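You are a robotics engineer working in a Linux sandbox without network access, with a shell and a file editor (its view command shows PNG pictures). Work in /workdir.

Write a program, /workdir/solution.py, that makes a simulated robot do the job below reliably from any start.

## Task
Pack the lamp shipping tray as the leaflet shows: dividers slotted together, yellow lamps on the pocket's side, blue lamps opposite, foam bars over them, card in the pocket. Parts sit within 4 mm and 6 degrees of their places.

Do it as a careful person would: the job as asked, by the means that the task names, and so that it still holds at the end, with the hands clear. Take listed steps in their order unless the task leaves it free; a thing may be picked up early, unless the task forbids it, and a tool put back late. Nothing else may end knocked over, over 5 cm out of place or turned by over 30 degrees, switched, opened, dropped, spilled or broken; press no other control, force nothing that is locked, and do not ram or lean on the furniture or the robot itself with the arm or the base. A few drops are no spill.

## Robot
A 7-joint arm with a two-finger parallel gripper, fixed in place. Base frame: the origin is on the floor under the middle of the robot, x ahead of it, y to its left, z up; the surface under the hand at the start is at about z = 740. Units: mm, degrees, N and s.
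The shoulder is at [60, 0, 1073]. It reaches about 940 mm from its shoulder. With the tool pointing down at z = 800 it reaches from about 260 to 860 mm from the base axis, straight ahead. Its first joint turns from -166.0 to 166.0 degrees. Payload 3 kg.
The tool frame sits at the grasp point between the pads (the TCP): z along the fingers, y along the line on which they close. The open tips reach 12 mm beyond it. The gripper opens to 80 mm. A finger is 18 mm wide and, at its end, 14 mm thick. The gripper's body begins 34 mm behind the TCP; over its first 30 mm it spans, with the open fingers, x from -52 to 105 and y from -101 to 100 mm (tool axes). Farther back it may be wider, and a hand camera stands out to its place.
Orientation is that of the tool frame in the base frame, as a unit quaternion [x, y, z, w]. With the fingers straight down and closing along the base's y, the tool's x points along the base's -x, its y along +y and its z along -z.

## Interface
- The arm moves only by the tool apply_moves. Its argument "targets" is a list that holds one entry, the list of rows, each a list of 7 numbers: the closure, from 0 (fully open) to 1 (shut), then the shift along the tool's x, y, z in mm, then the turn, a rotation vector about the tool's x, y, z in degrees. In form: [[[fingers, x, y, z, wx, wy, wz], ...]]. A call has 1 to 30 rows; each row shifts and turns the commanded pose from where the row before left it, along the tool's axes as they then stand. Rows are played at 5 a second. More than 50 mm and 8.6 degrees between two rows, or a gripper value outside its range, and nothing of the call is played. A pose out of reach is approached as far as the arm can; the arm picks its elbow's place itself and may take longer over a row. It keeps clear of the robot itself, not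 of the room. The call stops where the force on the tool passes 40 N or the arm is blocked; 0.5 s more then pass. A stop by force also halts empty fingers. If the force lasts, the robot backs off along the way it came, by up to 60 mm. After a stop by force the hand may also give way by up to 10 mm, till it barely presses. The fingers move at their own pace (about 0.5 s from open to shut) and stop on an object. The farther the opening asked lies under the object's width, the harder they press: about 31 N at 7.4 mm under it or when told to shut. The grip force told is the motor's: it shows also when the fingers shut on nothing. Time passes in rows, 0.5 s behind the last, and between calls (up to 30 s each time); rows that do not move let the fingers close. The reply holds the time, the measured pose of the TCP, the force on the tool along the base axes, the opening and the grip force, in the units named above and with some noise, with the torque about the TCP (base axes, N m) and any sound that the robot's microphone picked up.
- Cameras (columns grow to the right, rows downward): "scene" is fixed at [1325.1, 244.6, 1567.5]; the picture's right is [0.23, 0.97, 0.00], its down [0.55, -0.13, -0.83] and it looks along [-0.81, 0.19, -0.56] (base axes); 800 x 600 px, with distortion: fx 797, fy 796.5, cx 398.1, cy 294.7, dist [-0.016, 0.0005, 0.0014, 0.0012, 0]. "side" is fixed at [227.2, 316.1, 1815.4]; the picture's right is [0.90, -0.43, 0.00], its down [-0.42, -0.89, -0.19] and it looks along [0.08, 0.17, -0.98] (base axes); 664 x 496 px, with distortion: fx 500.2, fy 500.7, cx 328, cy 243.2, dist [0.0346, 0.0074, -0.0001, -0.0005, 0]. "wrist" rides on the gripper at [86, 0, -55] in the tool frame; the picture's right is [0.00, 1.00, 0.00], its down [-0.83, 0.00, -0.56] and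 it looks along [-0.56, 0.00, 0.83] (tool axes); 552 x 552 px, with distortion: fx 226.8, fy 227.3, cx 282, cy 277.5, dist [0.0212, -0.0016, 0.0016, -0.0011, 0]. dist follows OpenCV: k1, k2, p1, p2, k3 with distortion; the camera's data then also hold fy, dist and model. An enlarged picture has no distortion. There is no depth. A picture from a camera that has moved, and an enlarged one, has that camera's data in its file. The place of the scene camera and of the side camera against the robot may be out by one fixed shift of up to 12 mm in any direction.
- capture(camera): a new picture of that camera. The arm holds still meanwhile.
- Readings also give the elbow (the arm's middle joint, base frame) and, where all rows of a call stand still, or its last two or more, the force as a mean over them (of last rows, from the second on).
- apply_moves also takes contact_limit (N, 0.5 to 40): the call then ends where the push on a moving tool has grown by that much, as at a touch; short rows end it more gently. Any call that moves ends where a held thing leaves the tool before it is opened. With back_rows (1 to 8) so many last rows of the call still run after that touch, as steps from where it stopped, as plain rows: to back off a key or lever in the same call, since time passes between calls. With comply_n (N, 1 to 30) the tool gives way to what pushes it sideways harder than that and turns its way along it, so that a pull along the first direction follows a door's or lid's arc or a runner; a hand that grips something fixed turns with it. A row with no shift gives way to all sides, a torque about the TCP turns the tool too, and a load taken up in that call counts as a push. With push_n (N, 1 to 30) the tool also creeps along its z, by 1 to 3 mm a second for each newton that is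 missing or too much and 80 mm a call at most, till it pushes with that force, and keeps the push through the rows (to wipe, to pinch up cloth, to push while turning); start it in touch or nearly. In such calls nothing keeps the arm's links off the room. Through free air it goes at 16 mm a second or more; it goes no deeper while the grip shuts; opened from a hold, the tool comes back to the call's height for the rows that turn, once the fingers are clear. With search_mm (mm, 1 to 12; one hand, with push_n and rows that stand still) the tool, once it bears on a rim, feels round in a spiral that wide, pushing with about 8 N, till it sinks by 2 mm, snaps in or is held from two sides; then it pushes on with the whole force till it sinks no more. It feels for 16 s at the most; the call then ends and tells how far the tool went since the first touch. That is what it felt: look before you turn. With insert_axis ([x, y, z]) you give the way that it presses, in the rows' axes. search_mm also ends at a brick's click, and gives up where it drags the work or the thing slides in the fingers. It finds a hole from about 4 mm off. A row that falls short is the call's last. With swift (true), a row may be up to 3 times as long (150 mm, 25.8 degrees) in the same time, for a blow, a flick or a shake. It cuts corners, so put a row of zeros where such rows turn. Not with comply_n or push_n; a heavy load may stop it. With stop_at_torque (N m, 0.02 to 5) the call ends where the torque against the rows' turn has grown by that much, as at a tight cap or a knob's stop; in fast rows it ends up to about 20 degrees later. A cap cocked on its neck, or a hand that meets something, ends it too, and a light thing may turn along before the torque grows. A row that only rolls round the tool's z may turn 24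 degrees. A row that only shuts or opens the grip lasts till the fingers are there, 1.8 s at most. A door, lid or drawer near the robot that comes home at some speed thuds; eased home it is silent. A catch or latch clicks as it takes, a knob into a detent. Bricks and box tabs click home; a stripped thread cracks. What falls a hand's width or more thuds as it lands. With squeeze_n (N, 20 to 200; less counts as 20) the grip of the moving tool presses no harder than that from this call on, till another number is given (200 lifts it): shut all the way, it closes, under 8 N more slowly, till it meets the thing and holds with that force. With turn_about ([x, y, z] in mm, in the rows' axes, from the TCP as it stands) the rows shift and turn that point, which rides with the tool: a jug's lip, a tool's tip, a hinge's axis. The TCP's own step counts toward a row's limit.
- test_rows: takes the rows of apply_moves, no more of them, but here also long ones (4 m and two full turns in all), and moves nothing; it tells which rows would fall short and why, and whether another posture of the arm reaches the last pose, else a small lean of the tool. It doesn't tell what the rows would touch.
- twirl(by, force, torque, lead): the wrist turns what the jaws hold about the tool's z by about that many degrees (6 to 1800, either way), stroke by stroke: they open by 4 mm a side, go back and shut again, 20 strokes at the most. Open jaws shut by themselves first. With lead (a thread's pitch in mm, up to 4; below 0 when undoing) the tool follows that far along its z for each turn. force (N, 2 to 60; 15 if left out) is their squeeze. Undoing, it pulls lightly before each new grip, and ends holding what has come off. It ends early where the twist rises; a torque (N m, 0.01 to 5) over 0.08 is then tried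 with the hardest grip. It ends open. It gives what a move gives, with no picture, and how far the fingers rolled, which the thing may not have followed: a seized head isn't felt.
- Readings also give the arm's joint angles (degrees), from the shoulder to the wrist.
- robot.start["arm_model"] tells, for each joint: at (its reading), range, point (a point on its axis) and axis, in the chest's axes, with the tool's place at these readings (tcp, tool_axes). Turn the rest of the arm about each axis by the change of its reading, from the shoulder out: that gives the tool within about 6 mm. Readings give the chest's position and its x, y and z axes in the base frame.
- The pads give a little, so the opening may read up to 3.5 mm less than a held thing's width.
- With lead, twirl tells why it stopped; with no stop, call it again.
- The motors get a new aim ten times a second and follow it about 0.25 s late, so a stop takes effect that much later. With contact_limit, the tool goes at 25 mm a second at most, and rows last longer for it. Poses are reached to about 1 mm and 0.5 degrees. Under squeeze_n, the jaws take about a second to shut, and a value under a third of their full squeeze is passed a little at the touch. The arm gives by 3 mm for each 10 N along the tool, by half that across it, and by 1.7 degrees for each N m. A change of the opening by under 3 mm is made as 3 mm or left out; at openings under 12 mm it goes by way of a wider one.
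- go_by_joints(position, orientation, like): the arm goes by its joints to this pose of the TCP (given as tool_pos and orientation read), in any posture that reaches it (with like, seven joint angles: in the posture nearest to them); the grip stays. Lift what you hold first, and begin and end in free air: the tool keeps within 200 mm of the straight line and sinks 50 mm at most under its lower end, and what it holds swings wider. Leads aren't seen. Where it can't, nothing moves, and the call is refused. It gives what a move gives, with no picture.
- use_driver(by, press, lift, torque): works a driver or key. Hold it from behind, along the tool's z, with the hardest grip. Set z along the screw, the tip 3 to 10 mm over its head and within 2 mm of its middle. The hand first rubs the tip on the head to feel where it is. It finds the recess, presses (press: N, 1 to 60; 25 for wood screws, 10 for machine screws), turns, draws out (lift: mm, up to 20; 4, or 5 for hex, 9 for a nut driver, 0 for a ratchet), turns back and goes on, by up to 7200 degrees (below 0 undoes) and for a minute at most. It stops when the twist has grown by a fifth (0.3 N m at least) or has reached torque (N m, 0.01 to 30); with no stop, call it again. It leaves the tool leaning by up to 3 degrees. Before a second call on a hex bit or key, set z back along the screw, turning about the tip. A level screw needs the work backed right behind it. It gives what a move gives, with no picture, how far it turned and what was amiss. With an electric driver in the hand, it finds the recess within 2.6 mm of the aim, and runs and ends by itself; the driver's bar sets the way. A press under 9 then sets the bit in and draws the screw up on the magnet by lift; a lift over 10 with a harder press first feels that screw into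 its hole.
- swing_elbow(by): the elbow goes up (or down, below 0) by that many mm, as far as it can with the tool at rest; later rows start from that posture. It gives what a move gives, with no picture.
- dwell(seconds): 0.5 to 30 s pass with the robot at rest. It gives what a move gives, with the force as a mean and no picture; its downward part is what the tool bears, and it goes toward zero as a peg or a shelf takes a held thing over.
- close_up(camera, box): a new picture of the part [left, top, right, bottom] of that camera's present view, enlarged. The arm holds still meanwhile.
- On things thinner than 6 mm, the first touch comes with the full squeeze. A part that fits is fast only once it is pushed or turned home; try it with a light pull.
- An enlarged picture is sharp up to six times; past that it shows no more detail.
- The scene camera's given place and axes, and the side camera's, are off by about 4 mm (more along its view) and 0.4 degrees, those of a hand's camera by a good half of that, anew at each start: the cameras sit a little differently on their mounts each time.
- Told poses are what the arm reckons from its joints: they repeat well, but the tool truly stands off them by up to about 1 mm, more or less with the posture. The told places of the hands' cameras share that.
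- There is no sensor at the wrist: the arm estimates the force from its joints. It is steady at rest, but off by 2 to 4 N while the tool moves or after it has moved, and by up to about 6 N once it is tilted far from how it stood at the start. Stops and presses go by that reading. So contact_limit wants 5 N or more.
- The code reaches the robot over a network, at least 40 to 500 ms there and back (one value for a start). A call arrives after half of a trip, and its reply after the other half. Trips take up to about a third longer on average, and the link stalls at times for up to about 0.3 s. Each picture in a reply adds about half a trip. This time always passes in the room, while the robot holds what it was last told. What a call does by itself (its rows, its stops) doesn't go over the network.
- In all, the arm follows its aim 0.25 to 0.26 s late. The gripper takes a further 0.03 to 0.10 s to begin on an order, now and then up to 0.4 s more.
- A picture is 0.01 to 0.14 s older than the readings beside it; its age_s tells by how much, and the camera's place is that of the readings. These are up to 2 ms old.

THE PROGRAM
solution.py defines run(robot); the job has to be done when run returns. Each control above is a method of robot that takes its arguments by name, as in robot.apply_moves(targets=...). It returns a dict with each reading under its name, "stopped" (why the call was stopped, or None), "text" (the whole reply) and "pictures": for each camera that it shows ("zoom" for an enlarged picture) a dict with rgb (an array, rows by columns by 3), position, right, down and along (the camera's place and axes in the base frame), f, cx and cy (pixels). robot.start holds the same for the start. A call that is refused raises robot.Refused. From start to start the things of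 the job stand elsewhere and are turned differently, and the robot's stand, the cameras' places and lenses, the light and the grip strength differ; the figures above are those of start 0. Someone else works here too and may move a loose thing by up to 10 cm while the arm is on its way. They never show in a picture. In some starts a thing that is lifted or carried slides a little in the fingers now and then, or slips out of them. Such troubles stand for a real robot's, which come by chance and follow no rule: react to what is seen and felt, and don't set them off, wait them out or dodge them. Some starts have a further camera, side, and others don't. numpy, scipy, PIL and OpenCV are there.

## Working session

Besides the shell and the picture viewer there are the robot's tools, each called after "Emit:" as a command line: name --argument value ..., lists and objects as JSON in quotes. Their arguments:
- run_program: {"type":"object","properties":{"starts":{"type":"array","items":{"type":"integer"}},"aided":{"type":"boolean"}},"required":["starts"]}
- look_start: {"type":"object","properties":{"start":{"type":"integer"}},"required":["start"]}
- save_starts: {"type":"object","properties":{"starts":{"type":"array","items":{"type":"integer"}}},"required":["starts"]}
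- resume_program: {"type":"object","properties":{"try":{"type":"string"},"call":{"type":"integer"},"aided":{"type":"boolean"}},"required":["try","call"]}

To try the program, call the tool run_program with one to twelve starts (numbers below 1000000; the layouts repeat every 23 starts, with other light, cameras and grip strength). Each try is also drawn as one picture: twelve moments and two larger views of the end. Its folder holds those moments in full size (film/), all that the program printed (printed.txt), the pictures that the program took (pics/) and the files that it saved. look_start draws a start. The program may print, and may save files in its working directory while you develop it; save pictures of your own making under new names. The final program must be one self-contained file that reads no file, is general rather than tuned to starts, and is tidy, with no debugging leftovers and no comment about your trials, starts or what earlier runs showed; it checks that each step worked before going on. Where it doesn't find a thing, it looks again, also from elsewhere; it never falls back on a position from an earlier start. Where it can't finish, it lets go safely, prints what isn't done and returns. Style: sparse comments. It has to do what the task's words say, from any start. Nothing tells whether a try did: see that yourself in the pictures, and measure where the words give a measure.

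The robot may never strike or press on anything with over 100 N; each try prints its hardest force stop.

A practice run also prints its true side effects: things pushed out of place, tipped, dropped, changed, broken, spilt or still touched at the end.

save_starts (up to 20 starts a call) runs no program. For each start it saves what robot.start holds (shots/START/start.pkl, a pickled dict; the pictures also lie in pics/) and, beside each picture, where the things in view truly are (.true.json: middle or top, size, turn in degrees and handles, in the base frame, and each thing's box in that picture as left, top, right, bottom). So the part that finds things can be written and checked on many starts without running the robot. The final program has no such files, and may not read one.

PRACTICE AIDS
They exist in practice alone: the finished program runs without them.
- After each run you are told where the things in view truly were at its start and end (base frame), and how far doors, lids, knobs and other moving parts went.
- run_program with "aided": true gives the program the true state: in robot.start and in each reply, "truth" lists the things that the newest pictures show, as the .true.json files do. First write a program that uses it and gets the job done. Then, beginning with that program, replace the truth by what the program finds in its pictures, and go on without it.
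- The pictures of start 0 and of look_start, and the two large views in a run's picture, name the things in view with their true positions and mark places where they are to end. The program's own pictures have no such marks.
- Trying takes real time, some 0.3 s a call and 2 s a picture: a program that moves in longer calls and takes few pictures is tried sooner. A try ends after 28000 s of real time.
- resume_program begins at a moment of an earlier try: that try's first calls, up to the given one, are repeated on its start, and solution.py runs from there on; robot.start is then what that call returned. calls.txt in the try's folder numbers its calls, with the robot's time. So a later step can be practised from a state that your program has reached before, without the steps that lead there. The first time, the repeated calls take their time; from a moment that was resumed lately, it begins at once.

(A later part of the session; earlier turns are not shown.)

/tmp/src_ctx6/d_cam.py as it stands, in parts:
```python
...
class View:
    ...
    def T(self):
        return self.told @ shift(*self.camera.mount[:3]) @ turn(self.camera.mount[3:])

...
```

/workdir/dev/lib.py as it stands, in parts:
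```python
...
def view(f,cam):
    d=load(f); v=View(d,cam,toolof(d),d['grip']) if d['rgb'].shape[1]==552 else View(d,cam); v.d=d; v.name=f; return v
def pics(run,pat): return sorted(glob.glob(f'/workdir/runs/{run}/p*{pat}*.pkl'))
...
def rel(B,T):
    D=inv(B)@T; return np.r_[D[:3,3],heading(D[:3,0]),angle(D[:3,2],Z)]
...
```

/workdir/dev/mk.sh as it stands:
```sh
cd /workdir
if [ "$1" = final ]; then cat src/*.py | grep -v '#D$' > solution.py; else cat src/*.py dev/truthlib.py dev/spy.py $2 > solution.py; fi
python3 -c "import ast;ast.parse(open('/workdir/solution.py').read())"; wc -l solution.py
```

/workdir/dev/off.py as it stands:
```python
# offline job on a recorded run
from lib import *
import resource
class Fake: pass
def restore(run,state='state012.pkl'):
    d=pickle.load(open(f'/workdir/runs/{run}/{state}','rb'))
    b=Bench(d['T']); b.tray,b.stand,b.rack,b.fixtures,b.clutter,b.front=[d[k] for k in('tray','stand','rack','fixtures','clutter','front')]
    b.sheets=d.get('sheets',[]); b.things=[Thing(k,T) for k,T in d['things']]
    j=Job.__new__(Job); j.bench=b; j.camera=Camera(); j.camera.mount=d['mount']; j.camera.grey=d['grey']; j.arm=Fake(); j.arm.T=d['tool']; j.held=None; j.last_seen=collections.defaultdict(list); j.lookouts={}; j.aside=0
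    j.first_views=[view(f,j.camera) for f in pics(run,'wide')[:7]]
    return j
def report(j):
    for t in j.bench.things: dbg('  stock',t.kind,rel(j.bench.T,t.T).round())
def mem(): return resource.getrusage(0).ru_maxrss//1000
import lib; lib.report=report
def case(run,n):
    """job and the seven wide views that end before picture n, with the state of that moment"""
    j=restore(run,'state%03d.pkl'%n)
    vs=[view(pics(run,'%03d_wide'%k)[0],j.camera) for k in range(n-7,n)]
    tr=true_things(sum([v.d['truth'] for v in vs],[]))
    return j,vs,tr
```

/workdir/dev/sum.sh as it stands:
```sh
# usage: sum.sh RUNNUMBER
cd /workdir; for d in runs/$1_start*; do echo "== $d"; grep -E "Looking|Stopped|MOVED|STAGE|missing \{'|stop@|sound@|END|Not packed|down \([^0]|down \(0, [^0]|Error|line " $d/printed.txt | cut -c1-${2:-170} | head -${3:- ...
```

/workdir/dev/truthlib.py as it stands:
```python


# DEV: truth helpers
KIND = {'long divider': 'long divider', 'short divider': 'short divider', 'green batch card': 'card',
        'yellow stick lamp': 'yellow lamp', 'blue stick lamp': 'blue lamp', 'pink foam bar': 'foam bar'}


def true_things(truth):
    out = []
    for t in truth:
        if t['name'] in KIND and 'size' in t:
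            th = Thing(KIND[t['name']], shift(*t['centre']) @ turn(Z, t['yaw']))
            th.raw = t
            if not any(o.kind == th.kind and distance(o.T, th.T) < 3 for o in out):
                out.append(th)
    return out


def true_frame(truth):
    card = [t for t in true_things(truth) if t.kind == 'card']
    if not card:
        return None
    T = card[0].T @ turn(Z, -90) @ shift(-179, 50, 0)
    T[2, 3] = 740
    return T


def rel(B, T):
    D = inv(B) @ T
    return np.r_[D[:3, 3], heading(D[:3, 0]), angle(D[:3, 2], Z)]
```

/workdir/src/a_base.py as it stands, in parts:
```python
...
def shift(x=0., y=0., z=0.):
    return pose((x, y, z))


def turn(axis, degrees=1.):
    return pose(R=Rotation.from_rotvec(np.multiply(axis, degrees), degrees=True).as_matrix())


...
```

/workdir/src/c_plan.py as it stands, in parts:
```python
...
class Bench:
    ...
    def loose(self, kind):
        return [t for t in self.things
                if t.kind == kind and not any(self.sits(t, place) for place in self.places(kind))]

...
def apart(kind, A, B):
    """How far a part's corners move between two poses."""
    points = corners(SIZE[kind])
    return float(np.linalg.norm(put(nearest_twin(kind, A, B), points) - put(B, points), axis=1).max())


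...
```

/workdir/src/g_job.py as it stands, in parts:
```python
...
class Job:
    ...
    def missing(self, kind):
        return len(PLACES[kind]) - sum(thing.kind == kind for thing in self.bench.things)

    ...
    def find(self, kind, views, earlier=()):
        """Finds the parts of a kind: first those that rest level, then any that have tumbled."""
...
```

```bash
cd /workdir/dev && cat m7.py; cd ..; for d in runs/0[2-4]*; do s=$(ls $d/state[0-9]*.pkl 2>/dev/null | sed 's/.*state//;s/.pkl//' | tr '\n' ' '); n=$(echo $s | wc -w); if [ $n -gt 1 ]; then echo $d $s $(grep -E "Looking again" $d/printed.txt | cut -c16-50 | head -3 | tr '\n' '|'); fi; done; du -sh runs
```

```text
from off import *
for run,n in (('027_start23',85),('027_start23',41),('027_start27',38),('027_start27',58),('027_start38',21),('026_start25',86)):
    try: j,vs,tr=case(run,n)
    except Exception as e: print(run,n,e); continue
    b=j.bench; b.things=[t for t in b.things if t not in b.loose('blue lamp')]
    t0=time.time(); j.find('blue lamp',vs,j.first_views)
    print(run,n,[rel(b.T,t.T).round().tolist() for t in b.loose('blue lamp')],'%.0fs'%(time.time()-t0))
    print('     true',[(rel(b.T,t.T)[:3].round().tolist(),t.raw['tilt']) for t in tr if t.kind=='blue lamp'])
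runs/020_start23 012 021 028 035 042 049 dropped|no card within reach|no card within reach|
runs/020_start25 012 021 dropped|
runs/020_start27 012 021 031 dropped|no card within reach|the card is not where it was put|
runs/020_start38 012 021 030 043 dropped|the card does not slide|no free way|
runs/021_start23 012 021 dropped|
runs/021_start25 012 021 dropped|
runs/021_start27 012 021 028 dropped|no free way|
runs/022_start47 012 046 078 no free way|stopped in row 20: the held thing l|
runs/022_start49 012 019 026 033 040 047 054 061 068 no long divider within reach|no long divider within reach|no long divider within reach|
runs/024_start63 012 071 something is in the way at the foam|
runs/024_start65 012 027 037 044 054 061 071 079 089 096 106 113 123 130 140 147 157 the short divider does not go in|no short divider within reach|no short divider within reach|
runs/025_start23 012 021 033 the divider is not down|the short divider does not go in|
runs/025_start25 012 021 033 the divider is not down|the divider is not down|
runs/025_start38 012 021 033 the divider is not down|the short divider does not go in|
runs/026_start23 012 021 034 041 048 055 062 dropped|dropped|no blue lamp within reach|
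runs/026_start25 012 021 034 047 058 065 072 079 086 dropped|dropped|dropped|
runs/026_start27 012 021 034 047 062 069 076 083 090 dropped|dropped|dropped|
runs/026_start38 012 021 034 047 058 065 072 079 086 dropped|dropped|dropped|
runs/027_start23 012 021 041 051 067 076 085 094 103 laid|laid|the blue lamp is not where it was|
runs/027_start25 012 021 041 061 082 laid|laid|laid|
runs/027_start27 012 021 038 058 070 085 092 101 111 118 laid|laid|laid|
runs/027_start38 012 021 030 047 057 070 080 091 101 laid|the blue lamp is not where it was|laid|
runs/028_start67 012 033 046 056 069 091 100 110 117 125 135 dropped|dropped|dropped|
runs/028_start68 012 033 046 059 076 093 103 112 122 131 141 150 160 169 178 187 196 206 dropped|dropped|dropped|
runs/028_start70 012 036 049 059 072 082 093 103 110 120 129 139 156 166 179 189 202 212 221 231 246 256 263 273 280 290 297 307 314 324 331 341 348 358 365 375 dropped|dropped|dropped|
runs/028_start88 012 021 039 051 064 081 094 103 116 129 142 160 167 174 181 188 195 202 the divider is not down|the divider is not down|dropped|
runs/030_start23 012 021 033 the divider is not down|the divider is not down|
runs/030_start25 012 021 033 the divider is not down|the divider is not down|
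runs/030_start27 012 021 033 the divider is not down|the divider is not down|
runs/030_start38 012 021 029 038 050 the divider is not down|the long divider is not where it wa|the divider is not down|
runs/031_start82 012 060 073 082 102 stopped in row 6: the held thing le|something is in the way at the yell|something is in the way at the yell|
runs/031_start93 012 021 030 078 095 102 109 117 126 146 the fingers missed the long divider|something is in the way at the long|stopped in row 5: the held thing le|
runs/033_start73 012 044 053 061 the blue lamp is not where it was|something is in the way of the hand|the blue lamp is not where it was|
runs/034_start77 012 022 069 079 086 096 103 113 120 130 137 147 154 164 171 181 188 198 no yellow lamp in sight|no yellow lamp in sight|no yellow lamp in sight|
runs/034_start79 012 041 stopped in row 4: the held thing le|
runs/035_start81 012 024 stopped in row 7: the held thing le|
runs/039_start104 012 019 026 033 no slide|no slide|no slide|
runs/039_start80 012 019 026 033 no slide|no slide|no slide|
runs/039_start93 012 019 026 035 no slide|no slide|the foam bar does not slide|
runs/041_start127 012 076 085 no card within reach|the card does not go in|
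runs/041_start128 012 060 072 stopped in row 5: the held thing le|something is in the way of the hand|
runs/042_start119 012 045 054 063 072 081 090 099 108 117 126 135 144 153 162 171 something is in the way of the hand|something is in the way of the hand|something is in the way of the hand|
runs/043_start119 012 045 054 079 something is in the way of the hand|something is in the way of the hand|stopped in row 5: the held thing le|
runs/043_start142 012 045 054 something is in the way of the hand|something is in the way of the hand|
runs/044_start122 012 024 stopped in row 4: the held thing le|
runs/044_start123 012 030 stopped in row 6: the held thing le|
runs/044_start124 012 050 the yellow lamp does not go in|
runs/047_start137 012 033 stopped in row 4: the held thing le|
runs/047_start139 012 021 039 049 062 075 085 092 114 124 something is in the way of the hand|stopped in row 7: the held thing le|no short divider within reach|
8.9G	runs
```

```bash
cd /workdir/dev && cat > d3.py <<'E'
# regression of find for boards on recorded states: new code against what was recorded then
from off import *
cases=[('020_start23',21),('020_start25',21),('020_start27',21),('020_start38',21),('021_start23',21),('021_start27',21),('026_start23',21),('026_start25',21),('026_start27',21),('026_start38',21),('026_start38',34),('028_start67',33),('028_start68',33),('028_start70',36),('028_start88',21),('028_start88',39),('025_start23',21),('025_start38',33),('030_start38',29),('035_start81',24),('044_start122',24),('044_start123',30),('047_start137',33)]
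for run,n in cases[int(sys.argv[1])::2]:
    try:
        j=restore(run,'state%03d.pkl'%n); b=j.bench
        vs=[view(pics(run,'%03d_wide'%k)[0],j.camera) for k in range(n-7,n)]
    except Exception as e: print(run,n,'skip',e); continue
    for k in ('long divider','short divider','card'):
        old=b.loose(k); miss=j.missing(k)
        for t in old: b.things.remove(t)
        if not j.missing(k): continue
        j.last_seen[k]=[b.T@shift(245,-50,31)@turn(Z,90), b.T@shift(0,0,200)]
        t0=time.time(); j.find(k,vs,j.first_views)
        new=b.loose(k)
        same=len(new)==len(old) and all(min(apart(k,a.T,c.T) for c in old)<6 for a in new)
        if not same: print(run,n,k,'OLD',[rel(b.T,t.T).round().tolist() for t in old],'NEW',[rel(b.T,t.T).round().tolist() for t in new],round(time.time()-t0),flush=True)
    print(run,n,'done',flush=True)
E
(python3 d3.py 0 > /tmp/d3a.txt 2>&1 &) ; python3 d3.py 1 > /tmp/d3b.txt 2>&1; sleep 20; cat /tmp/d3a.txt /tmp/d3b.txt
```

```text
020_start23 21 done
020_start27 21 done
021_start23 21 done
026_start23 21 done
026_start27 21 done
026_start38 34 done
028_start68 33 done
020_start25 21 done
020_start38 21 done
021_start27 21 done
026_start25 21 done
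026_start38 21 done
028_start67 33 done
028_start70 36 done
028_start88 39 done
025_start38 33 done
035_start81 24 done
044_start123 30 done
```

```bash
cd /workdir; cat /tmp/d3a.txt | tail -6; grep -n -A32 "foam bar STAGE" runs/047_start140/printed.txt | cut -c1-200; grep -h -B4 -A3 "down (-2.5, 0) aim [0-9]" runs/04[1-7]*/printed.txt | cut -c1-160 | head -90
```

```text
020_start27 21 done
021_start23 21 done
026_start23 21 done
026_start27 21 done
026_start38 34 done
028_start68 33 done
173:foam bar STAGE cost 100 G [0. 0. 6.] [-0. -0. 90.] from [  39. -138.    9. -177.    0.] to [ 200. -179.    9.  180.    0.] [call 331 p59 t594 real 387 cpu 84 354MB]
174-   look e0.73 c0.84 shift [0.  0.1 0. ] 
175-       foam bar [  39. -138.    9.    3.    0.] e0.73 c0.84
176-       foam bar [  79. -136.    9.    3.    0.] e0.48 c0.46
177-       foam bar [  -5. -140.    9.    3.    0.] e0.46 c0.49
178-   look e0.62 c0.66 shift [-0.1  0.   0. ] 
179-       foam bar [  38. -138.    9.    3.    0.] e0.63 c0.65
180-       foam bar [ -15. -140.    9.    3.    0.] e0.55 c0.31
181-       foam bar [  94. -135.    9.    3.    0.] e0.51 c0.31
182-   gripped 15.8 18.9 off [ 0.  -0.6 -0.1]  [ 67.  26.  -8. 144.  17.  11.  -5.]
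183-   in hand 
184-   rests e0.69 c0.84 [-0.5  0.1  0.   0.3  0. ]  true 
185-foam bar packs cost 51 G [0.  0.  7.5] [ -0. -24.   0.] from [ 200. -179.    9. -180.    0.] to [ -0. -33. 113. 180.   0.] [call 353 p62 t636 real 407 cpu 86 354MB]
186-   look e0.73 c0.77 shift [ 0.1 -0.2  0. ] 
187-       foam bar [ 200. -179.    9.    0.    0.] e0.73 c0.76
188-       foam bar [ 251. -178.    9.    0.    0.] e0.56 c0.48
189-       foam bar [ 296. -177.    9.    1.    0.] e0.43 c0.20
190-   look e0.65 c0.77 shift [ 0.1 -0.1  0. ] 
191-       foam bar [ 200. -179.    9.    0.    0.] e0.67 c0.77
192-       foam bar [ 250. -178.    9.    0.    0.] e0.56 c0.38
193-       foam bar [ 146. -179.    9.    0.    0.] e0.52 c0.51
194-   gripped 30.4 15.2 off [-0.1 -0.7 -0.2]  [ 58.  26. -26. 142.  64.  39.  19.]
195-   in hand 
196-   down (0, 0) aim 1 height 40.7 [ 0.6 -0.7  1.5] 31.0
197-   down (-2.5, 0) aim 1 height 39.6 [ 1.  -1.2  2.5] 31.0
198-   down (2.5, 0) aim 1 height 39.8 [ 1.3 -1.6  0.3] 43.4
199-   down (-5, 0) aim 1 height 8.5 [ 0.4 -2.2  2.1] 46.5
200-   seated e0.63 c0.74 [2.4 0.  0.  0.4 0. ]
201-   rests e0.63 c0.74 [2.4 0.  0.  0.4 0. ]  true 
202-card packs cost 60 G [19.   0.  34.5] [-0. 12.  0.] from [179. -50.  43. -90.   0.] to [-55. -78.  82.   0.   0.] [call 389 p65 t689 real 437 cpu 88 354MB]
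203-   look e0.58 c0.28 shift [0.3 0.1 0. ] 
204-   look e0.72 c0.38 shift [ 0.3 -0.   0. ] 
205-   gripped 1.2 30.9 off [-0.2 -0.2  0.1]  [ 55.  21. -12. 140.  31.   8. -30.]
   look e0.73 c0.38 shift [-0. -0.  0.] 
   gripped 1.2 33.9 off [ 0.5 -0.2 -0.6]  [ 28.  46.  25.  97. -19.  32. -30.]
   in hand 
   down (0, 0) aim 3 height 34.0 [-0.2 -0.5 -0.1] 1.2
   down (-2.5, 0) aim 3 height 4.3 [ 1.4 -1.3  1.1] 1.2
   seated e0.63 c0.38 [1.1 1.3 0.  0.  0. ]
   rests e0.63 c0.38 [1.1 1.3 0.  0.  0. ]  true 
The tray is packed.
--
   look e0.77 c0.38 shift [0.2 0.2 0. ] 
   gripped 1.2 43.8 off [-0.5 -0.2 -0.4]  [ 38.  31.  -3. 120.  12.  18. -19.]
   in hand 
   down (0, 0) aim 1 height 33.6 [1.7 1.5 2.3] 1.2
   down (-2.5, 0) aim 1 height 3.8 [ 1.7 -0.4  4.5] 1.2
   seated e0.63 c0.38 [0.5 0.7 0.  0.4 0. ]
   rests e0.63 c0.38 [0.5 0.7 0.  0.4 0. ]  true 
The tray is packed.
--
       foam bar [ 146. -179.    9.    0.    0.] e0.52 c0.51
   gripped 30.4 15.2 off [-0.1 -0.7 -0.2]  [ 58.  26. -26. 142.  64.  39.  19.]
   in hand 
   down (0, 0) aim 1 height 40.7 [ 0.6 -0.7  1.5] 31.0
   down (-2.5, 0) aim 1 height 39.6 [ 1.  -1.2  2.5] 31.0
   down (2.5, 0) aim 1 height 39.8 [ 1.3 -1.6  0.3] 43.4
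   down (-5, 0) aim 1 height 8.5 [ 0.4 -2.2  2.1] 46.5
   seated e0.63 c0.74 [2.4 0.  0.  0.4 0. ]
```

```bash
sleep 100; cat /tmp/d3a.txt | tail -6; pgrep -af d3.py; free -m
```

```text
028_start68 33 done
028_start88 21 done
025_start23 21 done
030_start38 29 done
044_start122 24 done
047_start137 33 done
               total        used        free      shared  buff/cache   available
Mem:            3984         383        3209          13         655        3601
Swap:              0           0           0
```

```bash
cd /workdir && sh dev/mk.sh dev && rm -rf runs/00* runs/01[0-5]* && df -h /workdir | tail -1
```

```text
2115 solution.py
/dev/vda        252G  8.8G   73G  11% /
```

Emit:
run_program --starts '[139,141,150,151]'

```text
start 139: the program ran to its end; ended at 743 s after 407 calls; force stops 1, the hardest at 40 N; side effects: none; picture: runs/048_start139/film.png
truly, at the start (base frame, mm): long divider middle [676.0, 139.0, 742.0], turned 48.0 degrees; short divider middle [567.0, 239.0, 771.0], turned 45.0 degrees; short divider middle [590.0, 216.0, 771.0], turned 45.0 degrees; short divider middle [614.0, 192.0, 771.0], turned 45.0 degrees; green batch card middle [544.0, 262.0, 783.0], turned 45.0 degrees; yellow stick lamp middle [55.0, 514.0, 797.0], turned 37.0 degrees; yellow stick lamp middle [254.0, 701.0, 797.0], turned -21.0 degrees; yellow stick lamp middle [426.0, 641.0, 797.0], turned 53.0 degrees; yellow stick lamp middle [137.0, 603.0, 797.0], turned -20.0 degrees; pink foam bar middle [304.0, 278.0, 749.0], turned -37.0 degrees; blue stick lamp middle [479.0, 730.0, 797.0], turned -118.0 degrees; blue stick lamp middle [179.0, 380.0, 797.0], turned 91.0 degrees; blue stick lamp middle [250.0, 600.0, 805.0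], turned -45.0 degrees; blue stick lamp middle [205.0, 668.0, 797.0], turned 107.0 degrees; pink foam bar middle [360.0, 332.0, 749.0], turned -45.0 degrees; lamp shipping tray middle [450.0, 422.0, 775.0], turned -45.0 degrees
truly, at the end (base frame, mm): long divider middle [452.0, 425.0, 799.0], turned -45.0 degrees; short divider middle [491.0, 386.0, 799.0], turned 45.0 degrees; short divider middle [452.0, 425.0, 799.0], turned 45.0 degrees; short divider middle [413.0, 463.0, 799.0], turned 45.0 degrees; green batch card middle [358.0, 408.0, 802.0], turned 135.0 degrees; yellow stick lamp middle [486.0, 344.0, 803.0], turned 36.0 degrees; yellow stick lamp middle [372.0, 458.0, 803.0], turned -20.0 degrees; yellow stick lamp middle [448.0, 382.0, 803.0], turned 53.0 degrees; yellow stick lamp middle [410.0, 420.0, 803.0], turned -19.0 degrees; pink foam bar middle [475.0, 449.0, 833.0], turned -45.0 degrees; blue stick lamp middle [456.0, 467.0, 803.0], turned 152.0 degrees; blue stick lamp middle [532.0, 391.0, 803.0], turned 121.0 degrees; blue stick lamp middle [418.0, 505.0, 803.0], turned -45.0 degrees; blue stick lamp middle [494.0, 429.0, 803.0], turned 107.0 degrees; pink foam bar middle [429.0, 401.0, 833.0], turned 135.0 degrees; lamp shipping tray middle [449.0, 422.0, 775.0], turned -45.0 degrees

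start 141: the program ran to its end; ended at 749 s after 451 calls; force stops 0; side effects: none; picture: runs/048_start141/film.png
truly, at the start (base frame, mm): long divider middle [684.0, -276.0, 745.0], turned 3.0 degrees; short divider middle [670.0, -132.0, 771.0], turned 0.0 degrees; short divider middle [670.0, -165.0, 771.0], turned 0.0 degrees; short divider middle [670.0, -198.0, 771.0], turned 0.0 degrees; green batch card middle [670.0, -99.0, 783.0], turned 0.0 degrees; yellow stick lamp middle [475.0, 272.0, 797.0], turned 30.0 degrees; yellow stick lamp middle [856.0, 385.0, 797.0], turned 119.0 degrees; yellow stick lamp middle [600.0, 439.0, 797.0], turned 57.0 degrees; yellow stick lamp middle [875.0, 256.0, 797.0], turned -144.0 degrees; pink foam bar middle [518.0, -144.0, 749.0], turned 87.0 degrees; blue stick lamp middle [577.0, 348.0, 805.0], turned -90.0 degrees; blue stick lamp middle [504.0, 411.0, 797.0], turned 144.0 degrees; blue stick lamp middle [497.0, 348.0, 797.0], turned -28.0 degrees; blue stick lamp middle [661.0, 435.0, 797.0], turned 48.0 degrees; pink foam bar middle [538.0, 125.0, 749.0], turned 110.0 degrees; yellow lead middle [618.0, 515.0, 743.0]
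truly, at the end (base frame, mm): long divider middle [720.0, 80.0, 799.0], turned 90.0 degrees; short divider middle [720.0, 80.0, 799.0], turned 0.0 degrees; short divider middle [720.0, 134.0, 799.0], turned 0.0 degrees; short divider middle [721.0, 27.0, 799.0], turned 0.0 degrees; green batch card middle [641.0, 134.0, 802.0], turned 90.0 degrees; yellow stick lamp middle [687.0, 161.0, 803.0], turned 30.0 degrees; yellow stick lamp middle [687.0, 52.0, 803.0], turned 148.0 degrees; yellow stick lamp middle [688.0, -1.0, 803.0], turned 57.0 degrees; yellow stick lamp middle [687.0, 107.0, 803.0], turned -85.0 degrees; pink foam bar middle [753.0, 81.0, 833.0], turned 90.0 degrees; blue stick lamp middle [754.0, 53.0, 803.0], turned -90.0 degrees; blue stick lamp middle [753.0, 108.0, 803.0], turned 144.0 degrees; blue stick lamp middle [754.0, -1.0, 803.0], turned -13.0 degrees; blue stick lamp middle [753.0, 161.0, 803.0], turned 48.0 degrees; pink foam bar middle [687.0, 79.0, 833.0], turned 90.0 degrees; lamp shipping tray middle [716.0, 80.0, 775.0], turned -90.0 degrees
truly, parts that move: brown sample box right front ear turns from 90 (shut) to 0 (open) degrees: -0 at the start, -0 to -0 on the way, -0 at the end

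start 150: the program ran to its end; ended at 830 s after 400 calls; force stops 0; side effects: none; picture: runs/048_start150/film.png
truly, at the start (base frame, mm): long divider middle [620.0, 238.0, 765.0], turned 52.0 degrees; short divider middle [496.0, 310.0, 771.0], turned 45.0 degrees; short divider middle [520.0, 286.0, 771.0], turned 45.0 degrees; short divider middle [543.0, 263.0, 771.0], turned 45.0 degrees; green batch card middle [473.0, 333.0, 783.0], turned 45.0 degrees; yellow stick lamp middle [103.0, 474.0, 797.0], turned -145.0 degrees; yellow stick lamp middle [208.0, 801.0, 797.0], turned 76.0 degrees; yellow stick lamp middle [278.0, 815.0, 797.0], turned 92.0 degrees; yellow stick lamp middle [68.0, 700.0, 797.0], turned -161.0 degrees; pink foam bar middle [244.0, 329.0, 749.0], turned -49.0 degrees; blue stick lamp middle [14.0, 482.0, 797.0], turned 95.0 degrees; blue stick lamp middle [39.0, 643.0, 797.0], turned 151.0 degrees; blue stick lamp middle [179.0, 671.0, 805.0], turned -45.0 degrees; blue stick lamp middle [163.0, 762.0, 797.0], turned -153.0 degrees; pink foam bar middle [289.0, 402.0, 749.0], turned -45.0 degrees; lamp shipping tray middle [379.0, 492.0, 775.0], turned -45.0 degrees
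truly, at the end (base frame, mm): long divider middle [382.0, 496.0, 799.0], turned 135.0 degrees; short divider middle [420.0, 457.0, 799.0], turned 45.0 degrees; short divider middle [381.0, 496.0, 799.0], turned 46.0 degrees; short divider middle [343.0, 534.0, 799.0], turned 45.0 degrees; green batch card middle [288.0, 478.0, 802.0], turned 135.0 degrees; yellow stick lamp middle [415.0, 415.0, 803.0], turned 156.0 degrees; yellow stick lamp middle [339.0, 492.0, 803.0], turned 2.0 degrees; yellow stick lamp middle [377.0, 453.0, 803.0], turned 17.0 degrees; yellow stick lamp middle [301.0, 530.0, 803.0], turned -161.0 degrees; pink foam bar middle [405.0, 519.0, 833.0], turned -45.0 degrees; blue stick lamp middle [386.0, 538.0, 803.0], turned 66.0 degrees; blue stick lamp middle [424.0, 500.0, 803.0], turned 151.0 degrees; blue stick lamp middle [348.0, 576.0, 803.0], turned -45.0 degrees; blue stick lamp middle [462.0, 462.0, 803.0], turned 162.0 degrees; pink foam bar middle [357.0, 473.0, 833.0], turned 135.0 degrees; lamp shipping tray middle [379.0, 493.0, 775.0], turned -45.0 degrees
truly, parts that move: light switch rocker turns from -7 (shut) to 7 (open) degrees: 7 at the start, 7 to 7 on the way, 7 at the end

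start 151: the program ran to its end; ended at 716 s after 414 calls; force stops 0; side effects: none; picture: runs/048_start151/film.png
truly, at the start (base frame, mm): long divider middle [681.0, 149.0, 754.0], turned 53.0 degrees; short divider middle [567.0, 239.0, 771.0], turned 45.0 degrees; short divider middle [590.0, 216.0, 771.0], turned 45.0 degrees; short divider middle [614.0, 192.0, 771.0], turned 45.0 degrees; green batch card middle [544.0, 262.0, 783.0], turned 45.0 degrees; yellow stick lamp middle [71.0, 478.0, 797.0], turned 115.0 degrees; yellow stick lamp middle [401.0, 731.0, 797.0], turned 48.0 degrees; yellow stick lamp middle [200.0, 645.0, 797.0], turned 26.0 degrees; yellow stick lamp middle [366.0, 773.0, 797.0], turned -150.0 degrees; pink foam bar middle [343.0, 207.0, 749.0], turned 123.0 degrees; blue stick lamp middle [137.0, 612.0, 797.0], turned 39.0 degrees; blue stick lamp middle [246.0, 330.0, 797.0], turned -144.0 degrees; blue stick lamp middle [166.0, 398.0, 797.0], turned 103.0 degrees; blue stick lamp middle [105.0, 541.0, 797.0], turned 130.0 degrees; pink foam bar middle [336.0, 347.0, 749.0], turned -40.0 degrees; yellow lead middle [73.0, 660.0, 743.0]
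truly, at the end (base frame, mm): long divider middle [451.0, 424.0, 799.0], turned 135.0 degrees; short divider middle [414.0, 462.0, 799.0], turned 45.0 degrees; short divider middle [452.0, 424.0, 799.0], turned 45.0 degrees; short divider middle [490.0, 386.0, 799.0], turned 45.0 degrees; green batch card middle [359.0, 407.0, 802.0], turned 135.0 degrees; yellow stick lamp middle [410.0, 420.0, 803.0], turned 175.0 degrees; yellow stick lamp middle [448.0, 382.0, 803.0], turned 4.0 degrees; yellow stick lamp middle [372.0, 457.0, 803.0], turned 26.0 degrees; yellow stick lamp middle [486.0, 342.0, 803.0], turned -134.0 degrees; pink foam bar middle [476.0, 447.0, 833.0], turned 135.0 degrees; blue stick lamp middle [495.0, 428.0, 803.0], turned 39.0 degrees; blue stick lamp middle [457.0, 466.0, 803.0], turned -99.0 degrees; blue stick lamp middle [533.0, 390.0, 803.0], turned 28.0 degrees; blue stick lamp middle [419.0, 504.0, 803.0], turned 130.0 degrees; pink foam bar middle [430.0, 400.0, 833.0], turned -45.0 degrees; lamp shipping tray middle [450.0, 421.0, 775.0], turned -45.0 degrees
```

```bash
cd /workdir; sh dev/sum.sh 048 200 60; grep -v -E "^       " runs/048_start139/printed.txt | grep -v -E "stock (blue|yellow|foam|card)" | cut -c1-230 | sed -n 10,40p; grep -n -i "force" runs/048_start139/calls.txt | head; sed -n 50,85p runs/048_start139/calls.txt | cut -c1-200
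```

```text
== runs/048_start139
long divider STAGE cost 176 G [108.5   7.5  -0. ] [  -0. -127. -127.] from [360. -43.   2.  93.  90.] to [ 360. -258.    2.  -45.   90.] [call 42 p12 t62 real 130 cpu 58 392MB]
   stop@49: stopped in row 1: the force on the tool passed its limit at 40 N (the  [-1.8  0.5  0.2]
foam bar STAGE cost 111 G [-54.   7.   6.] [-0. -0. 90.] from [   0. -131.    9.  180.    0.] to [ 240. -219.    9.  180.    0.] [call 342 p62 t626 real 387 cpu 106 392MB]
END [call 407 p71 t743 real 442 cpu 111 392MB]
== runs/048_start141
long divider STAGE cost 111 G [-99.6   6.6  -0.2] [  -0. -130. -125.] from [356. -36.   6.  93.  98.] to [ 520. -259.    2.   45.   90.] [call 44 p12 t58 real 128 cpu 60 385MB]
Looking again: the divider is not down
END [call 451 p77 t749 real 486 cpu 154 537MB]
== runs/048_start150
foam bar STAGE cost 115 G [-54.   0.   9.] [ 28. -28.  87.] from [  -0. -131.    9.   -0.    0.] to [ 220. -180.    9.  180.    0.] [call 335 p59 t691 real 391 cpu 101 351MB]
END [call 400 p68 t830 real 451 cpu 106 351MB]
== runs/048_start151
long divider STAGE cost 133 G [99.6  6.8  0.2] [  -0. -125. -129.] from [358. -33.  15.  98.  84.] to [ 340. -259.    2.   90.   90.] [call 45 p12 t61 real 128 cpu 58 383MB]
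foam bar STAGE cost 112 G [-54.   7.   6.] [-0. -0. 90.] from [ -28. -137.    9. -175.    0.] to [ 200. -180.    9.  180.    0.] [call 349 p62 t608 real 389 cpu 110 383MB]
END [call 414 p71 t716 real 439 cpu 114 383MB]
  stock short divider [212. -50.  31.  90.   0.] 
  missing {} front -274.5 [call 42 p12 t62 real 128 cpu 55 392MB]
long divider STAGE cost 176 G [108.5   7.5  -0. ] [  -0. -127. -127.] from [360. -43.   2.  93.  90.] to [ 360. -258.    2.  -45.   90.] [call 42 p12 t62 real 130 cpu 58 392MB]
   look e0.84 c0.54 shift [-0.1  0.  -0.2] 
   look e0.83 c0.56 shift [ 0.1  0.  -0.2] 
   stop@49: stopped in row 1: the force on the tool passed its limit at 40 N (the  [-1.8  0.5  0.2]
   gripped 48.8 35.5 off [-0.3 -0.3 -3.5]  [ 17.  56.   1.  79.  -2.  44. -29.]
   in hand 
   rests e0.79 c0.66 [-0.5  0.  -0.3 -0.   0.3]  true 
long divider packs cost 96 G [-40.   0.  22.] [ -0. -36.   0.] from [ 360. -258.    2.  135.   90.] to [  0.   0.  59. 180.   0.] [call 61 p15 t132 real 151 cpu 59 392MB]
   look e0.42 c0.26 shift [-0.  0. -0.] 
   look e0.50 c0.32 shift [-0.3  0.7 -0.1] 
   gripped 3.4 44.7 off [ 0.1 -0.4 -0.7]  [-29.  49.  -3. 138. 112.  95. -95.]
   in hand 
   down (0, 0) aim -3 height 0.5 [-0.2  0.2  3.4] 3.3
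   seated e0.63 c0.37 [-0.3  0.2  0.   0.2  0. ]
   rests e0.63 c0.37 [-0.3  0.2  0.   0.2  0. ]  true 
short divider packs cost 46 G [-19.   0.  22.] [-0.  0.  0.] from [278. -50.  31. -90.   0.] to [-54.   0.  59. -90.   0.] [call 84 p18 t176 real 169 cpu 61 392MB]
   look e0.63 c0.38 shift [ 0.2 -0.1  0. ] 
   look e0.61 c0.35 shift [-0.1  0.   0. ] 
   gripped 3.1 45.2 off [-0.3 -0.1 -0.4]  [  2.  36.  18. 114. -19.  32. -12.]
   in hand 
   down (0, 0) aim -3 height 0.3 [-1.   1.4  2.7] 3.1
   seated e0.67 c0.38 [ 0.3 -1.3  0.  -0.3  0. ]
   rests e0.67 c0.38 [ 0.3 -1.3  0.  -0.3  0. ]  true 
short divider packs cost 44 G [-19.   0.  22.] [-0.  0.  0.] from [245. -50.  31. -90.   0.] to [  0.   0.  59. -90.   0.] [call 107 p21 t215 real 184 cpu 62 392MB]
   look e0.69 c0.38 shift [0.6 0.2 0. ] 
   look e0.63 c0.35 shift [-0.4 -0.   0. ] 
   gripped 3.1 45.3 off [ 0.2 -0.1 -0.3]  [ 13.  33.   9. 118. -11.  30. -15.]
   in hand 
   down (0, 0) aim -3 height -0.1 [-1.2  1.3  0.5] 3.1
50 108.7 s apply_moves
51 110.0 s apply_moves
52 116.8 s apply_moves
53 118.2 s apply_moves
54 119.1 s apply_moves
55 120.0 s apply_moves
56 120.9 s apply_moves
57 127.6 s apply_moves
58 128.7 s apply_moves
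59 130.6 s apply_moves
60 131.7 s apply_moves
61 131.8 s capture
62 139.1 s apply_moves
63 140.7 s swing_elbow
64 140.9 s capture
65 144.7 s apply_moves
66 145.6 s apply_moves
67 146.5 s apply_moves
68 147.4 s apply_moves
69 147.6 s capture
70 149.2 s apply_moves
71 150.1 s apply_moves
72 150.9 s apply_moves
73 154.1 s apply_moves
74 155.4 s apply_moves
75 156.7 s apply_moves
76 163.4 s apply_moves
77 164.3 s apply_moves
78 165.2 s apply_moves
79 166.1 s apply_moves
80 171.4 s apply_moves
81 172.7 s apply_moves
82 174.6 s apply_moves
83 175.7 s apply_moves
84 175.9 s close_up
85 181.1 s apply_moves
```

```bash
cd /workdir && grep -v -E "^       " runs/048_start141/printed.txt | grep -v -E "stock (blue|yellow|foam|card)" | cut -c1-230 | sed -n 11,62p
```

```text
  missing {} front -275.0 [call 44 p12 t58 real 123 cpu 57 385MB]
long divider STAGE cost 111 G [-99.6   6.6  -0.2] [  -0. -130. -125.] from [356. -36.   6.  93.  98.] to [ 520. -259.    2.   45.   90.] [call 44 p12 t58 real 128 cpu 60 385MB]
   look e0.55 c0.68 shift [-0.3 -0.1 -0.3] 
   look e0.69 c0.48 shift [ 0.  -0.  -0.3] 
   gripped 49.1 21.2 off [-0.1 -0.7 -3.1]  [-22.  40.  -7. 112.  16.  32. -44.]
   in hand 
   rests e0.61 c0.68 [ 0.4  2.  -1.8  1.6  2. ]  true 
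long divider packs cost 63 G [40.  0. 22.] [-0.  0.  0.] from [ 519. -257.    4. -135.   92.] to [ 0.  0. 59.  0.  0.] [call 62 p15 t123 real 147 cpu 61 385MB]
   look e0.46 c0.34 shift [ 0.6 -0.8  0. ] 
   look e0.58 c0.27 shift [-0.1 -0.1  0. ] 
   gripped 3.5 21.0 off [ 0.2  0.8 -0.1]  [-63.  69. -11.  83.  75. 110. -68.]
   in hand 
   down (0, 0) aim -3 height 24.2 [-1.2  1.   2.6] 3.5
   pressed, left 25.0 [ 0.8 -0.2  2.2]
Looking again: the divider is not down
[call 86 p17 t171 real 165 cpu 63 385MB]
  stock long divider [ 4.  1. 76. -0. 11.] 
  stock short divider [278. -50.  31.  90.   0.] 
  stock short divider [245. -51.  31.  90.   0.] 
  stock short divider [212. -50.  31.  90.   0.] 
  missing {} front -275.0 [call 121 p24 t206 real 233 cpu 112 537MB]
long divider packs cost 3 G [ 0.  0. 22.] [-0.  0.  0.] from [ 4.  1. 76. -0. 11.] to [ 0.  0. 59.  0.  0.] [call 121 p24 t206 real 233 cpu 112 537MB]
   look e0.52 c0.38 shift [ 1.7 -0.4  1.2] 
   look e0.55 c0.35 shift [-0.   0.3  0.1] 
   gripped 3.7 21.2 off [-0.1  0.6 -0.1]  [ 12.  38.  -4. 100.  -9.  43. -75.]
   in hand 
   down (0, 0) aim -3 height -0.1 [-2.3  0.4  5.9] 3.7
   seated e0.59 c0.38 [ 0.2 -0.   0.  -0.1  0. ]
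   rests e0.59 c0.38 [ 0.2 -0.   0.  -0.1  0. ]  true 
short divider packs cost 46 G [-19.   0.  22.] [-0.  0.  0.] from [278. -50.  31. -90.   0.] to [ 54.   0.  59. -90.   0.] [call 143 p27 t268 real 253 cpu 114 537MB]
   look e0.59 c0.38 shift [0.1 0.2 0. ] 
   look e0.50 c0.38 shift [-0.   0.1  0. ] 
   gripped 3.5 20.9 off [-0.2  0.1 -0.1]  [ -2.  43. -16. 100.  18.  39. -28.]
   in hand 
   down (0, 0) aim -3 height -0.3 [-2.5 -0.3  4.7] 3.5
   seated e0.58 c0.38 [-0.4 -0.2  0.  -0.3  0. ]
   rests e0.58 c0.38 [-0.4 -0.2  0.  -0.3  0. ]  true 
short divider packs cost 44 G [19.  0. 22.] [-0.  0.  0.] from [245. -51.  31. -90.   0.] to [-54.   0.  59. -90.   0.] [call 163 p30 t301 real 265 cpu 114 537MB]
   look e0.51 c0.38 shift [ 0.3 -0.   0. ] 
   look e0.64 c0.37 shift [0.1 0.1 0. ] 
   gripped 3.5 21.4 off [-0.6 -0.4 -0.2]  [ -0.  37. -16. 112.  17.  34. -26.]
   in hand 
   down (0, 0) aim -3 height 0.2 [-1.4 -1.1  0.9] 3.5
   seated e0.46 c0.38 [-0.4 -0.   0.   0.1  0. ]
   rests e0.46 c0.38 [-0.4 -0.   0.   0.1  0. ]  true 
short divider packs cost 53 G [44.  0. 22.] [-0. 12.  0.] from [212. -50.  31. -90.   0.] to [  0.   0.  59. -90.   0.] [call 185 p33 t333 real 278 cpu 115 537MB]
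   look e0.56 c0.38 shift [ 0.1 -0.   0. ] 
   look e0.52 c0.33 shift [ 0.4 -0.1  0. ] 
   gripped 3.5 21.0 off [ 0.1  0.1 -0.2]  [ -4.  31.  -7. 126.  26.  13. -34.]
   in hand 
   down (0, 0) aim -3 height -0.2 [-0.2  0.   1.7] 3.5
   seated e0.37 c0.38 [-0.4 -0.3  0.  -0.2  0. ]
```

Emit:
run_program --starts '[154,152,153,155]'

```text
start 154: the program ran to its end; ended at 758 s after 399 calls; force stops 0; side effects: none; picture: runs/049_start154/film.png
truly, at the start (base frame, mm): long divider middle [637.0, 169.0, 771.0], turned 45.0 degrees; short divider middle [567.0, 239.0, 771.0], turned 45.0 degrees; short divider middle [590.0, 216.0, 771.0], turned 45.0 degrees; short divider middle [614.0, 192.0, 771.0], turned 45.0 degrees; green batch card middle [544.0, 262.0, 783.0], turned 45.0 degrees; yellow stick lamp middle [60.0, 490.0, 797.0], turned 55.0 degrees; yellow stick lamp middle [120.0, 592.0, 797.0], turned 142.0 degrees; yellow stick lamp middle [542.0, 536.0, 797.0], turned -20.0 degrees; yellow stick lamp middle [399.0, 706.0, 797.0], turned 30.0 degrees; pink foam bar middle [302.0, 287.0, 749.0], turned -39.0 degrees; blue stick lamp middle [110.0, 421.0, 797.0], turned 103.0 degrees; blue stick lamp middle [185.0, 384.0, 797.0], turned -21.0 degrees; blue stick lamp middle [339.0, 755.0, 797.0], turned -64.0 degrees; blue stick lamp middle [199.0, 672.0, 797.0], turned 142.0 degrees; pink foam bar middle [360.0, 332.0, 749.0], turned -45.0 degrees; lamp shipping tray middle [450.0, 422.0, 775.0], turned -45.0 degrees
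truly, at the end (base frame, mm): long divider middle [453.0, 424.0, 799.0], turned 134.0 degrees; short divider middle [491.0, 385.0, 799.0], turned 44.0 degrees; short divider middle [453.0, 424.0, 799.0], turned 45.0 degrees; short divider middle [416.0, 463.0, 799.0], turned 45.0 degrees; green batch card middle [358.0, 408.0, 802.0], turned 134.0 degrees; yellow stick lamp middle [486.0, 343.0, 803.0], turned 25.0 degrees; yellow stick lamp middle [448.0, 382.0, 803.0], turned 141.0 degrees; yellow stick lamp middle [372.0, 459.0, 803.0], turned -20.0 degrees; yellow stick lamp middle [410.0, 419.0, 803.0], turned 15.0 degrees; pink foam bar middle [476.0, 447.0, 833.0], turned -46.0 degrees; blue stick lamp middle [420.0, 505.0, 803.0], turned 117.0 degrees; blue stick lamp middle [533.0, 389.0, 803.0], turned -112.0 degrees; blue stick lamp middle [495.0, 428.0, 803.0], turned 70.0 degrees; blue stick lamp middle [457.0, 467.0, 803.0], turned 141.0 degrees; pink foam bar middle [430.0, 402.0, 833.0], turned -45.0 degrees; lamp shipping tray middle [450.0, 421.0, 775.0], turned -46.0 degrees

start 152: the program ran to its end; ended at 731 s after 390 calls; force stops 0; side effects: none; picture: runs/049_start152/film.png
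truly, at the start (base frame, mm): long divider middle [662.0, -316.0, 765.0], turned -5.0 degrees; short divider middle [670.0, -182.0, 771.0], turned 0.0 degrees; short divider middle [670.0, -215.0, 771.0], turned 0.0 degrees; short divider middle [670.0, -248.0, 771.0], turned 0.0 degrees; green batch card middle [670.0, -149.0, 783.0], turned 0.0 degrees; yellow stick lamp middle [493.0, 240.0, 797.0], turned -175.0 degrees; yellow stick lamp middle [496.0, 84.0, 797.0], turned -172.0 degrees; yellow stick lamp middle [507.0, 327.0, 797.0], turned 8.0 degrees; yellow stick lamp middle [845.0, 195.0, 797.0], turned 178.0 degrees; pink foam bar middle [493.0, -85.0, 749.0], turned -91.0 degrees; blue stick lamp middle [552.0, 408.0, 797.0], turned 2.0 degrees; blue stick lamp middle [619.0, 387.0, 797.0], turned 23.0 degrees; blue stick lamp middle [724.0, 384.0, 797.0], turned 49.0 degrees; blue stick lamp middle [763.0, 298.0, 805.0], turned -90.0 degrees; pink foam bar middle [568.0, 13.0, 749.0], turned -87.0 degrees; lamp shipping tray middle [716.0, 30.0, 775.0], turned -90.0 degrees
truly, at the end (base frame, mm): long divider middle [720.0, 30.0, 799.0], turned 90.0 degrees; short divider middle [720.0, 84.0, 799.0], turned 0.0 degrees; short divider middle [721.0, 29.0, 799.0], turned 0.0 degrees; short divider middle [721.0, -25.0, 799.0], turned 0.0 degrees; green batch card middle [640.0, 86.0, 802.0], turned 90.0 degrees; yellow stick lamp middle [688.0, 3.0, 803.0], turned -175.0 degrees; yellow stick lamp middle [687.0, 57.0, 803.0], turned -172.0 degrees; yellow stick lamp middle [688.0, 111.0, 803.0], turned 8.0 degrees; yellow stick lamp middle [687.0, -51.0, 803.0], turned -122.0 degrees; pink foam bar middle [754.0, 30.0, 833.0], turned -89.0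 degrees; blue stick lamp middle [754.0, 111.0, 803.0], turned 3.0 degrees; blue stick lamp middle [754.0, -51.0, 803.0], turned -22.0 degrees; blue stick lamp middle [754.0, 4.0, 803.0], turned 49.0 degrees; blue stick lamp middle [754.0, 58.0, 803.0], turned -90.0 degrees; pink foam bar middle [687.0, 30.0, 833.0], turned 90.0 degrees; lamp shipping tray middle [717.0, 30.0, 775.0], turned -90.0 degrees

start 153: the program ran to its end; ended at 2088 s after 1539 calls; force stops 0; side effects: ship yellow1 on the floor; picture: runs/049_start153/film.png
truly, at the start (base frame, mm): long divider middle [690.0, 159.0, 765.0], turned 40.0 degrees; short divider middle [567.0, 239.0, 771.0], turned 45.0 degrees; short divider middle [590.0, 216.0, 771.0], turned 45.0 degrees; short divider middle [614.0, 192.0, 771.0], turned 45.0 degrees; green batch card middle [544.0, 262.0, 783.0], turned 45.0 degrees; yellow stick lamp middle [388.0, 667.0, 797.0], turned 67.0 degrees; yellow stick lamp middle [97.0, 475.0, 797.0], turned -6.0 degrees; yellow stick lamp middle [112.0, 577.0, 797.0], turned 55.0 degrees; yellow stick lamp middle [139.0, 642.0, 797.0], turned -154.0 degrees; pink foam bar middle [216.0, 329.0, 749.0], turned 127.0 degrees; blue stick lamp middle [213.0, 667.0, 797.0], turned -170.0 degrees; blue stick lamp middle [206.0, 556.0, 805.0], turned -45.0 degrees; blue stick lamp middle [400.0, 788.0, 797.0], turned -82.0 degrees; blue stick lamp middle [293.0, 644.0, 805.0], turned -45.0 degrees; pink foam bar middle [333.0, 325.0, 749.0], turned -45.0 degrees; lamp shipping tray middle [450.0, 422.0, 775.0], turned -45.0 degrees
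truly, at the end (base frame, mm): long divider middle [453.0, 424.0, 799.0], turned 135.0 degrees; short divider middle [491.0, 387.0, 799.0], turned 45.0 degrees; short divider middle [453.0, 424.0, 799.0], turned 45.0 degrees; short divider middle [415.0, 462.0, 799.0], turned 45.0 degrees; green batch card middle [544.0, 262.0, 783.0], turned 45.0 degrees; yellow stick lamp middle [372.0, 459.0, 803.0], turned 64.0 degrees; yellow stick lamp middle [-805.0, 573.0, 15.0], turned 9.0 degrees; yellow stick lamp middle [488.0, 344.0, 803.0], turned 40.0 degrees; yellow stick lamp middle [450.0, 382.0, 803.0], turned -154.0 degrees; pink foam bar middle [216.0, 329.0, 749.0], turned 127.0 degrees; blue stick lamp middle [496.0, 430.0, 803.0], turned -169.0 degrees; blue stick lamp middle [420.0, 505.0, 803.0], turned -45.0 degrees; blue stick lamp middle [457.0, 466.0, 803.0], turned 23.0 degrees; blue stick lamp middle [535.0, 391.0, 803.0], turned -90.0 degrees; pink foam bar middle [333.0, 325.0, 749.0], turned -45.0 degrees; green lead middle [-45.0, 726.0, 742.0]

start 155: the program ran to its end; ended at 671 s after 401 calls; force stops 0; side effects: none; picture: runs/049_start155/film.png
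truly, at the start (base frame, mm): long divider middle [726.0, -317.0, 765.0], turned 12.0 degrees; short divider middle [670.0, -182.0, 771.0], turned 0.0 degrees; short divider middle [670.0, -215.0, 771.0], turned 0.0 degrees; short divider middle [670.0, -248.0, 771.0], turned 0.0 degrees; green batch card middle [670.0, -149.0, 783.0], turned 0.0 degrees; yellow stick lamp middle [480.0, 247.0, 797.0], turned -99.0 degrees; yellow stick lamp middle [507.0, 333.0, 797.0], turned -65.0 degrees; yellow stick lamp middle [874.0, 273.0, 797.0], turned 45.0 degrees; yellow stick lamp middle [864.0, 103.0, 797.0], turned 177.0 degrees; pink foam bar middle [508.0, 22.0, 749.0], turned -93.0 degrees; blue stick lamp middle [571.0, 400.0, 797.0], turned 149.0 degrees; blue stick lamp middle [646.0, 375.0, 797.0], turned 23.0 degrees; blue stick lamp middle [701.0, 298.0, 805.0], turned -90.0 degrees; blue stick lamp middle [832.0, 193.0, 797.0], turned -18.0 degrees; pink foam bar middle [587.0, 6.0, 749.0], turned -93.0 degrees; remote middle [535.0, -377.0, 748.0], turned -93.0 degrees
truly, at the end (base frame, mm): long divider middle [720.0, 30.0, 799.0], turned 90.0 degrees; short divider middle [719.0, -24.0, 799.0], turned 0.0 degrees; short divider middle [720.0, 29.0, 799.0], turned 0.0 degrees; short divider middle [721.0, 84.0, 799.0], turned 0.0 degrees; green batch card middle [642.0, 85.0, 802.0], turned 90.0 degrees; yellow stick lamp middle [688.0, 57.0, 803.0], turned -38.0 degrees; yellow stick lamp middle [687.0, 110.0, 803.0], turned -65.0 degrees; yellow stick lamp middle [687.0, 3.0, 803.0], turned 75.0 degrees; yellow stick lamp middle [687.0, -52.0, 803.0], turned -168.0 degrees; pink foam bar middle [753.0, 29.0, 833.0], turned -90.0 degrees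; blue stick lamp middle [753.0, 110.0, 803.0], turned 149.0 degrees; blue stick lamp middle [753.0, 2.0, 803.0], turned 24.0 degrees; blue stick lamp middle [753.0, -52.0, 803.0], turned -135.0 degrees; blue stick lamp middle [754.0, 57.0, 803.0], turned -122.0 degrees; pink foam bar middle [687.0, 29.0, 833.0], turned 89.0 degrees; lamp shipping tray middle [716.0, 30.0, 775.0], turned -90.0 degrees
```

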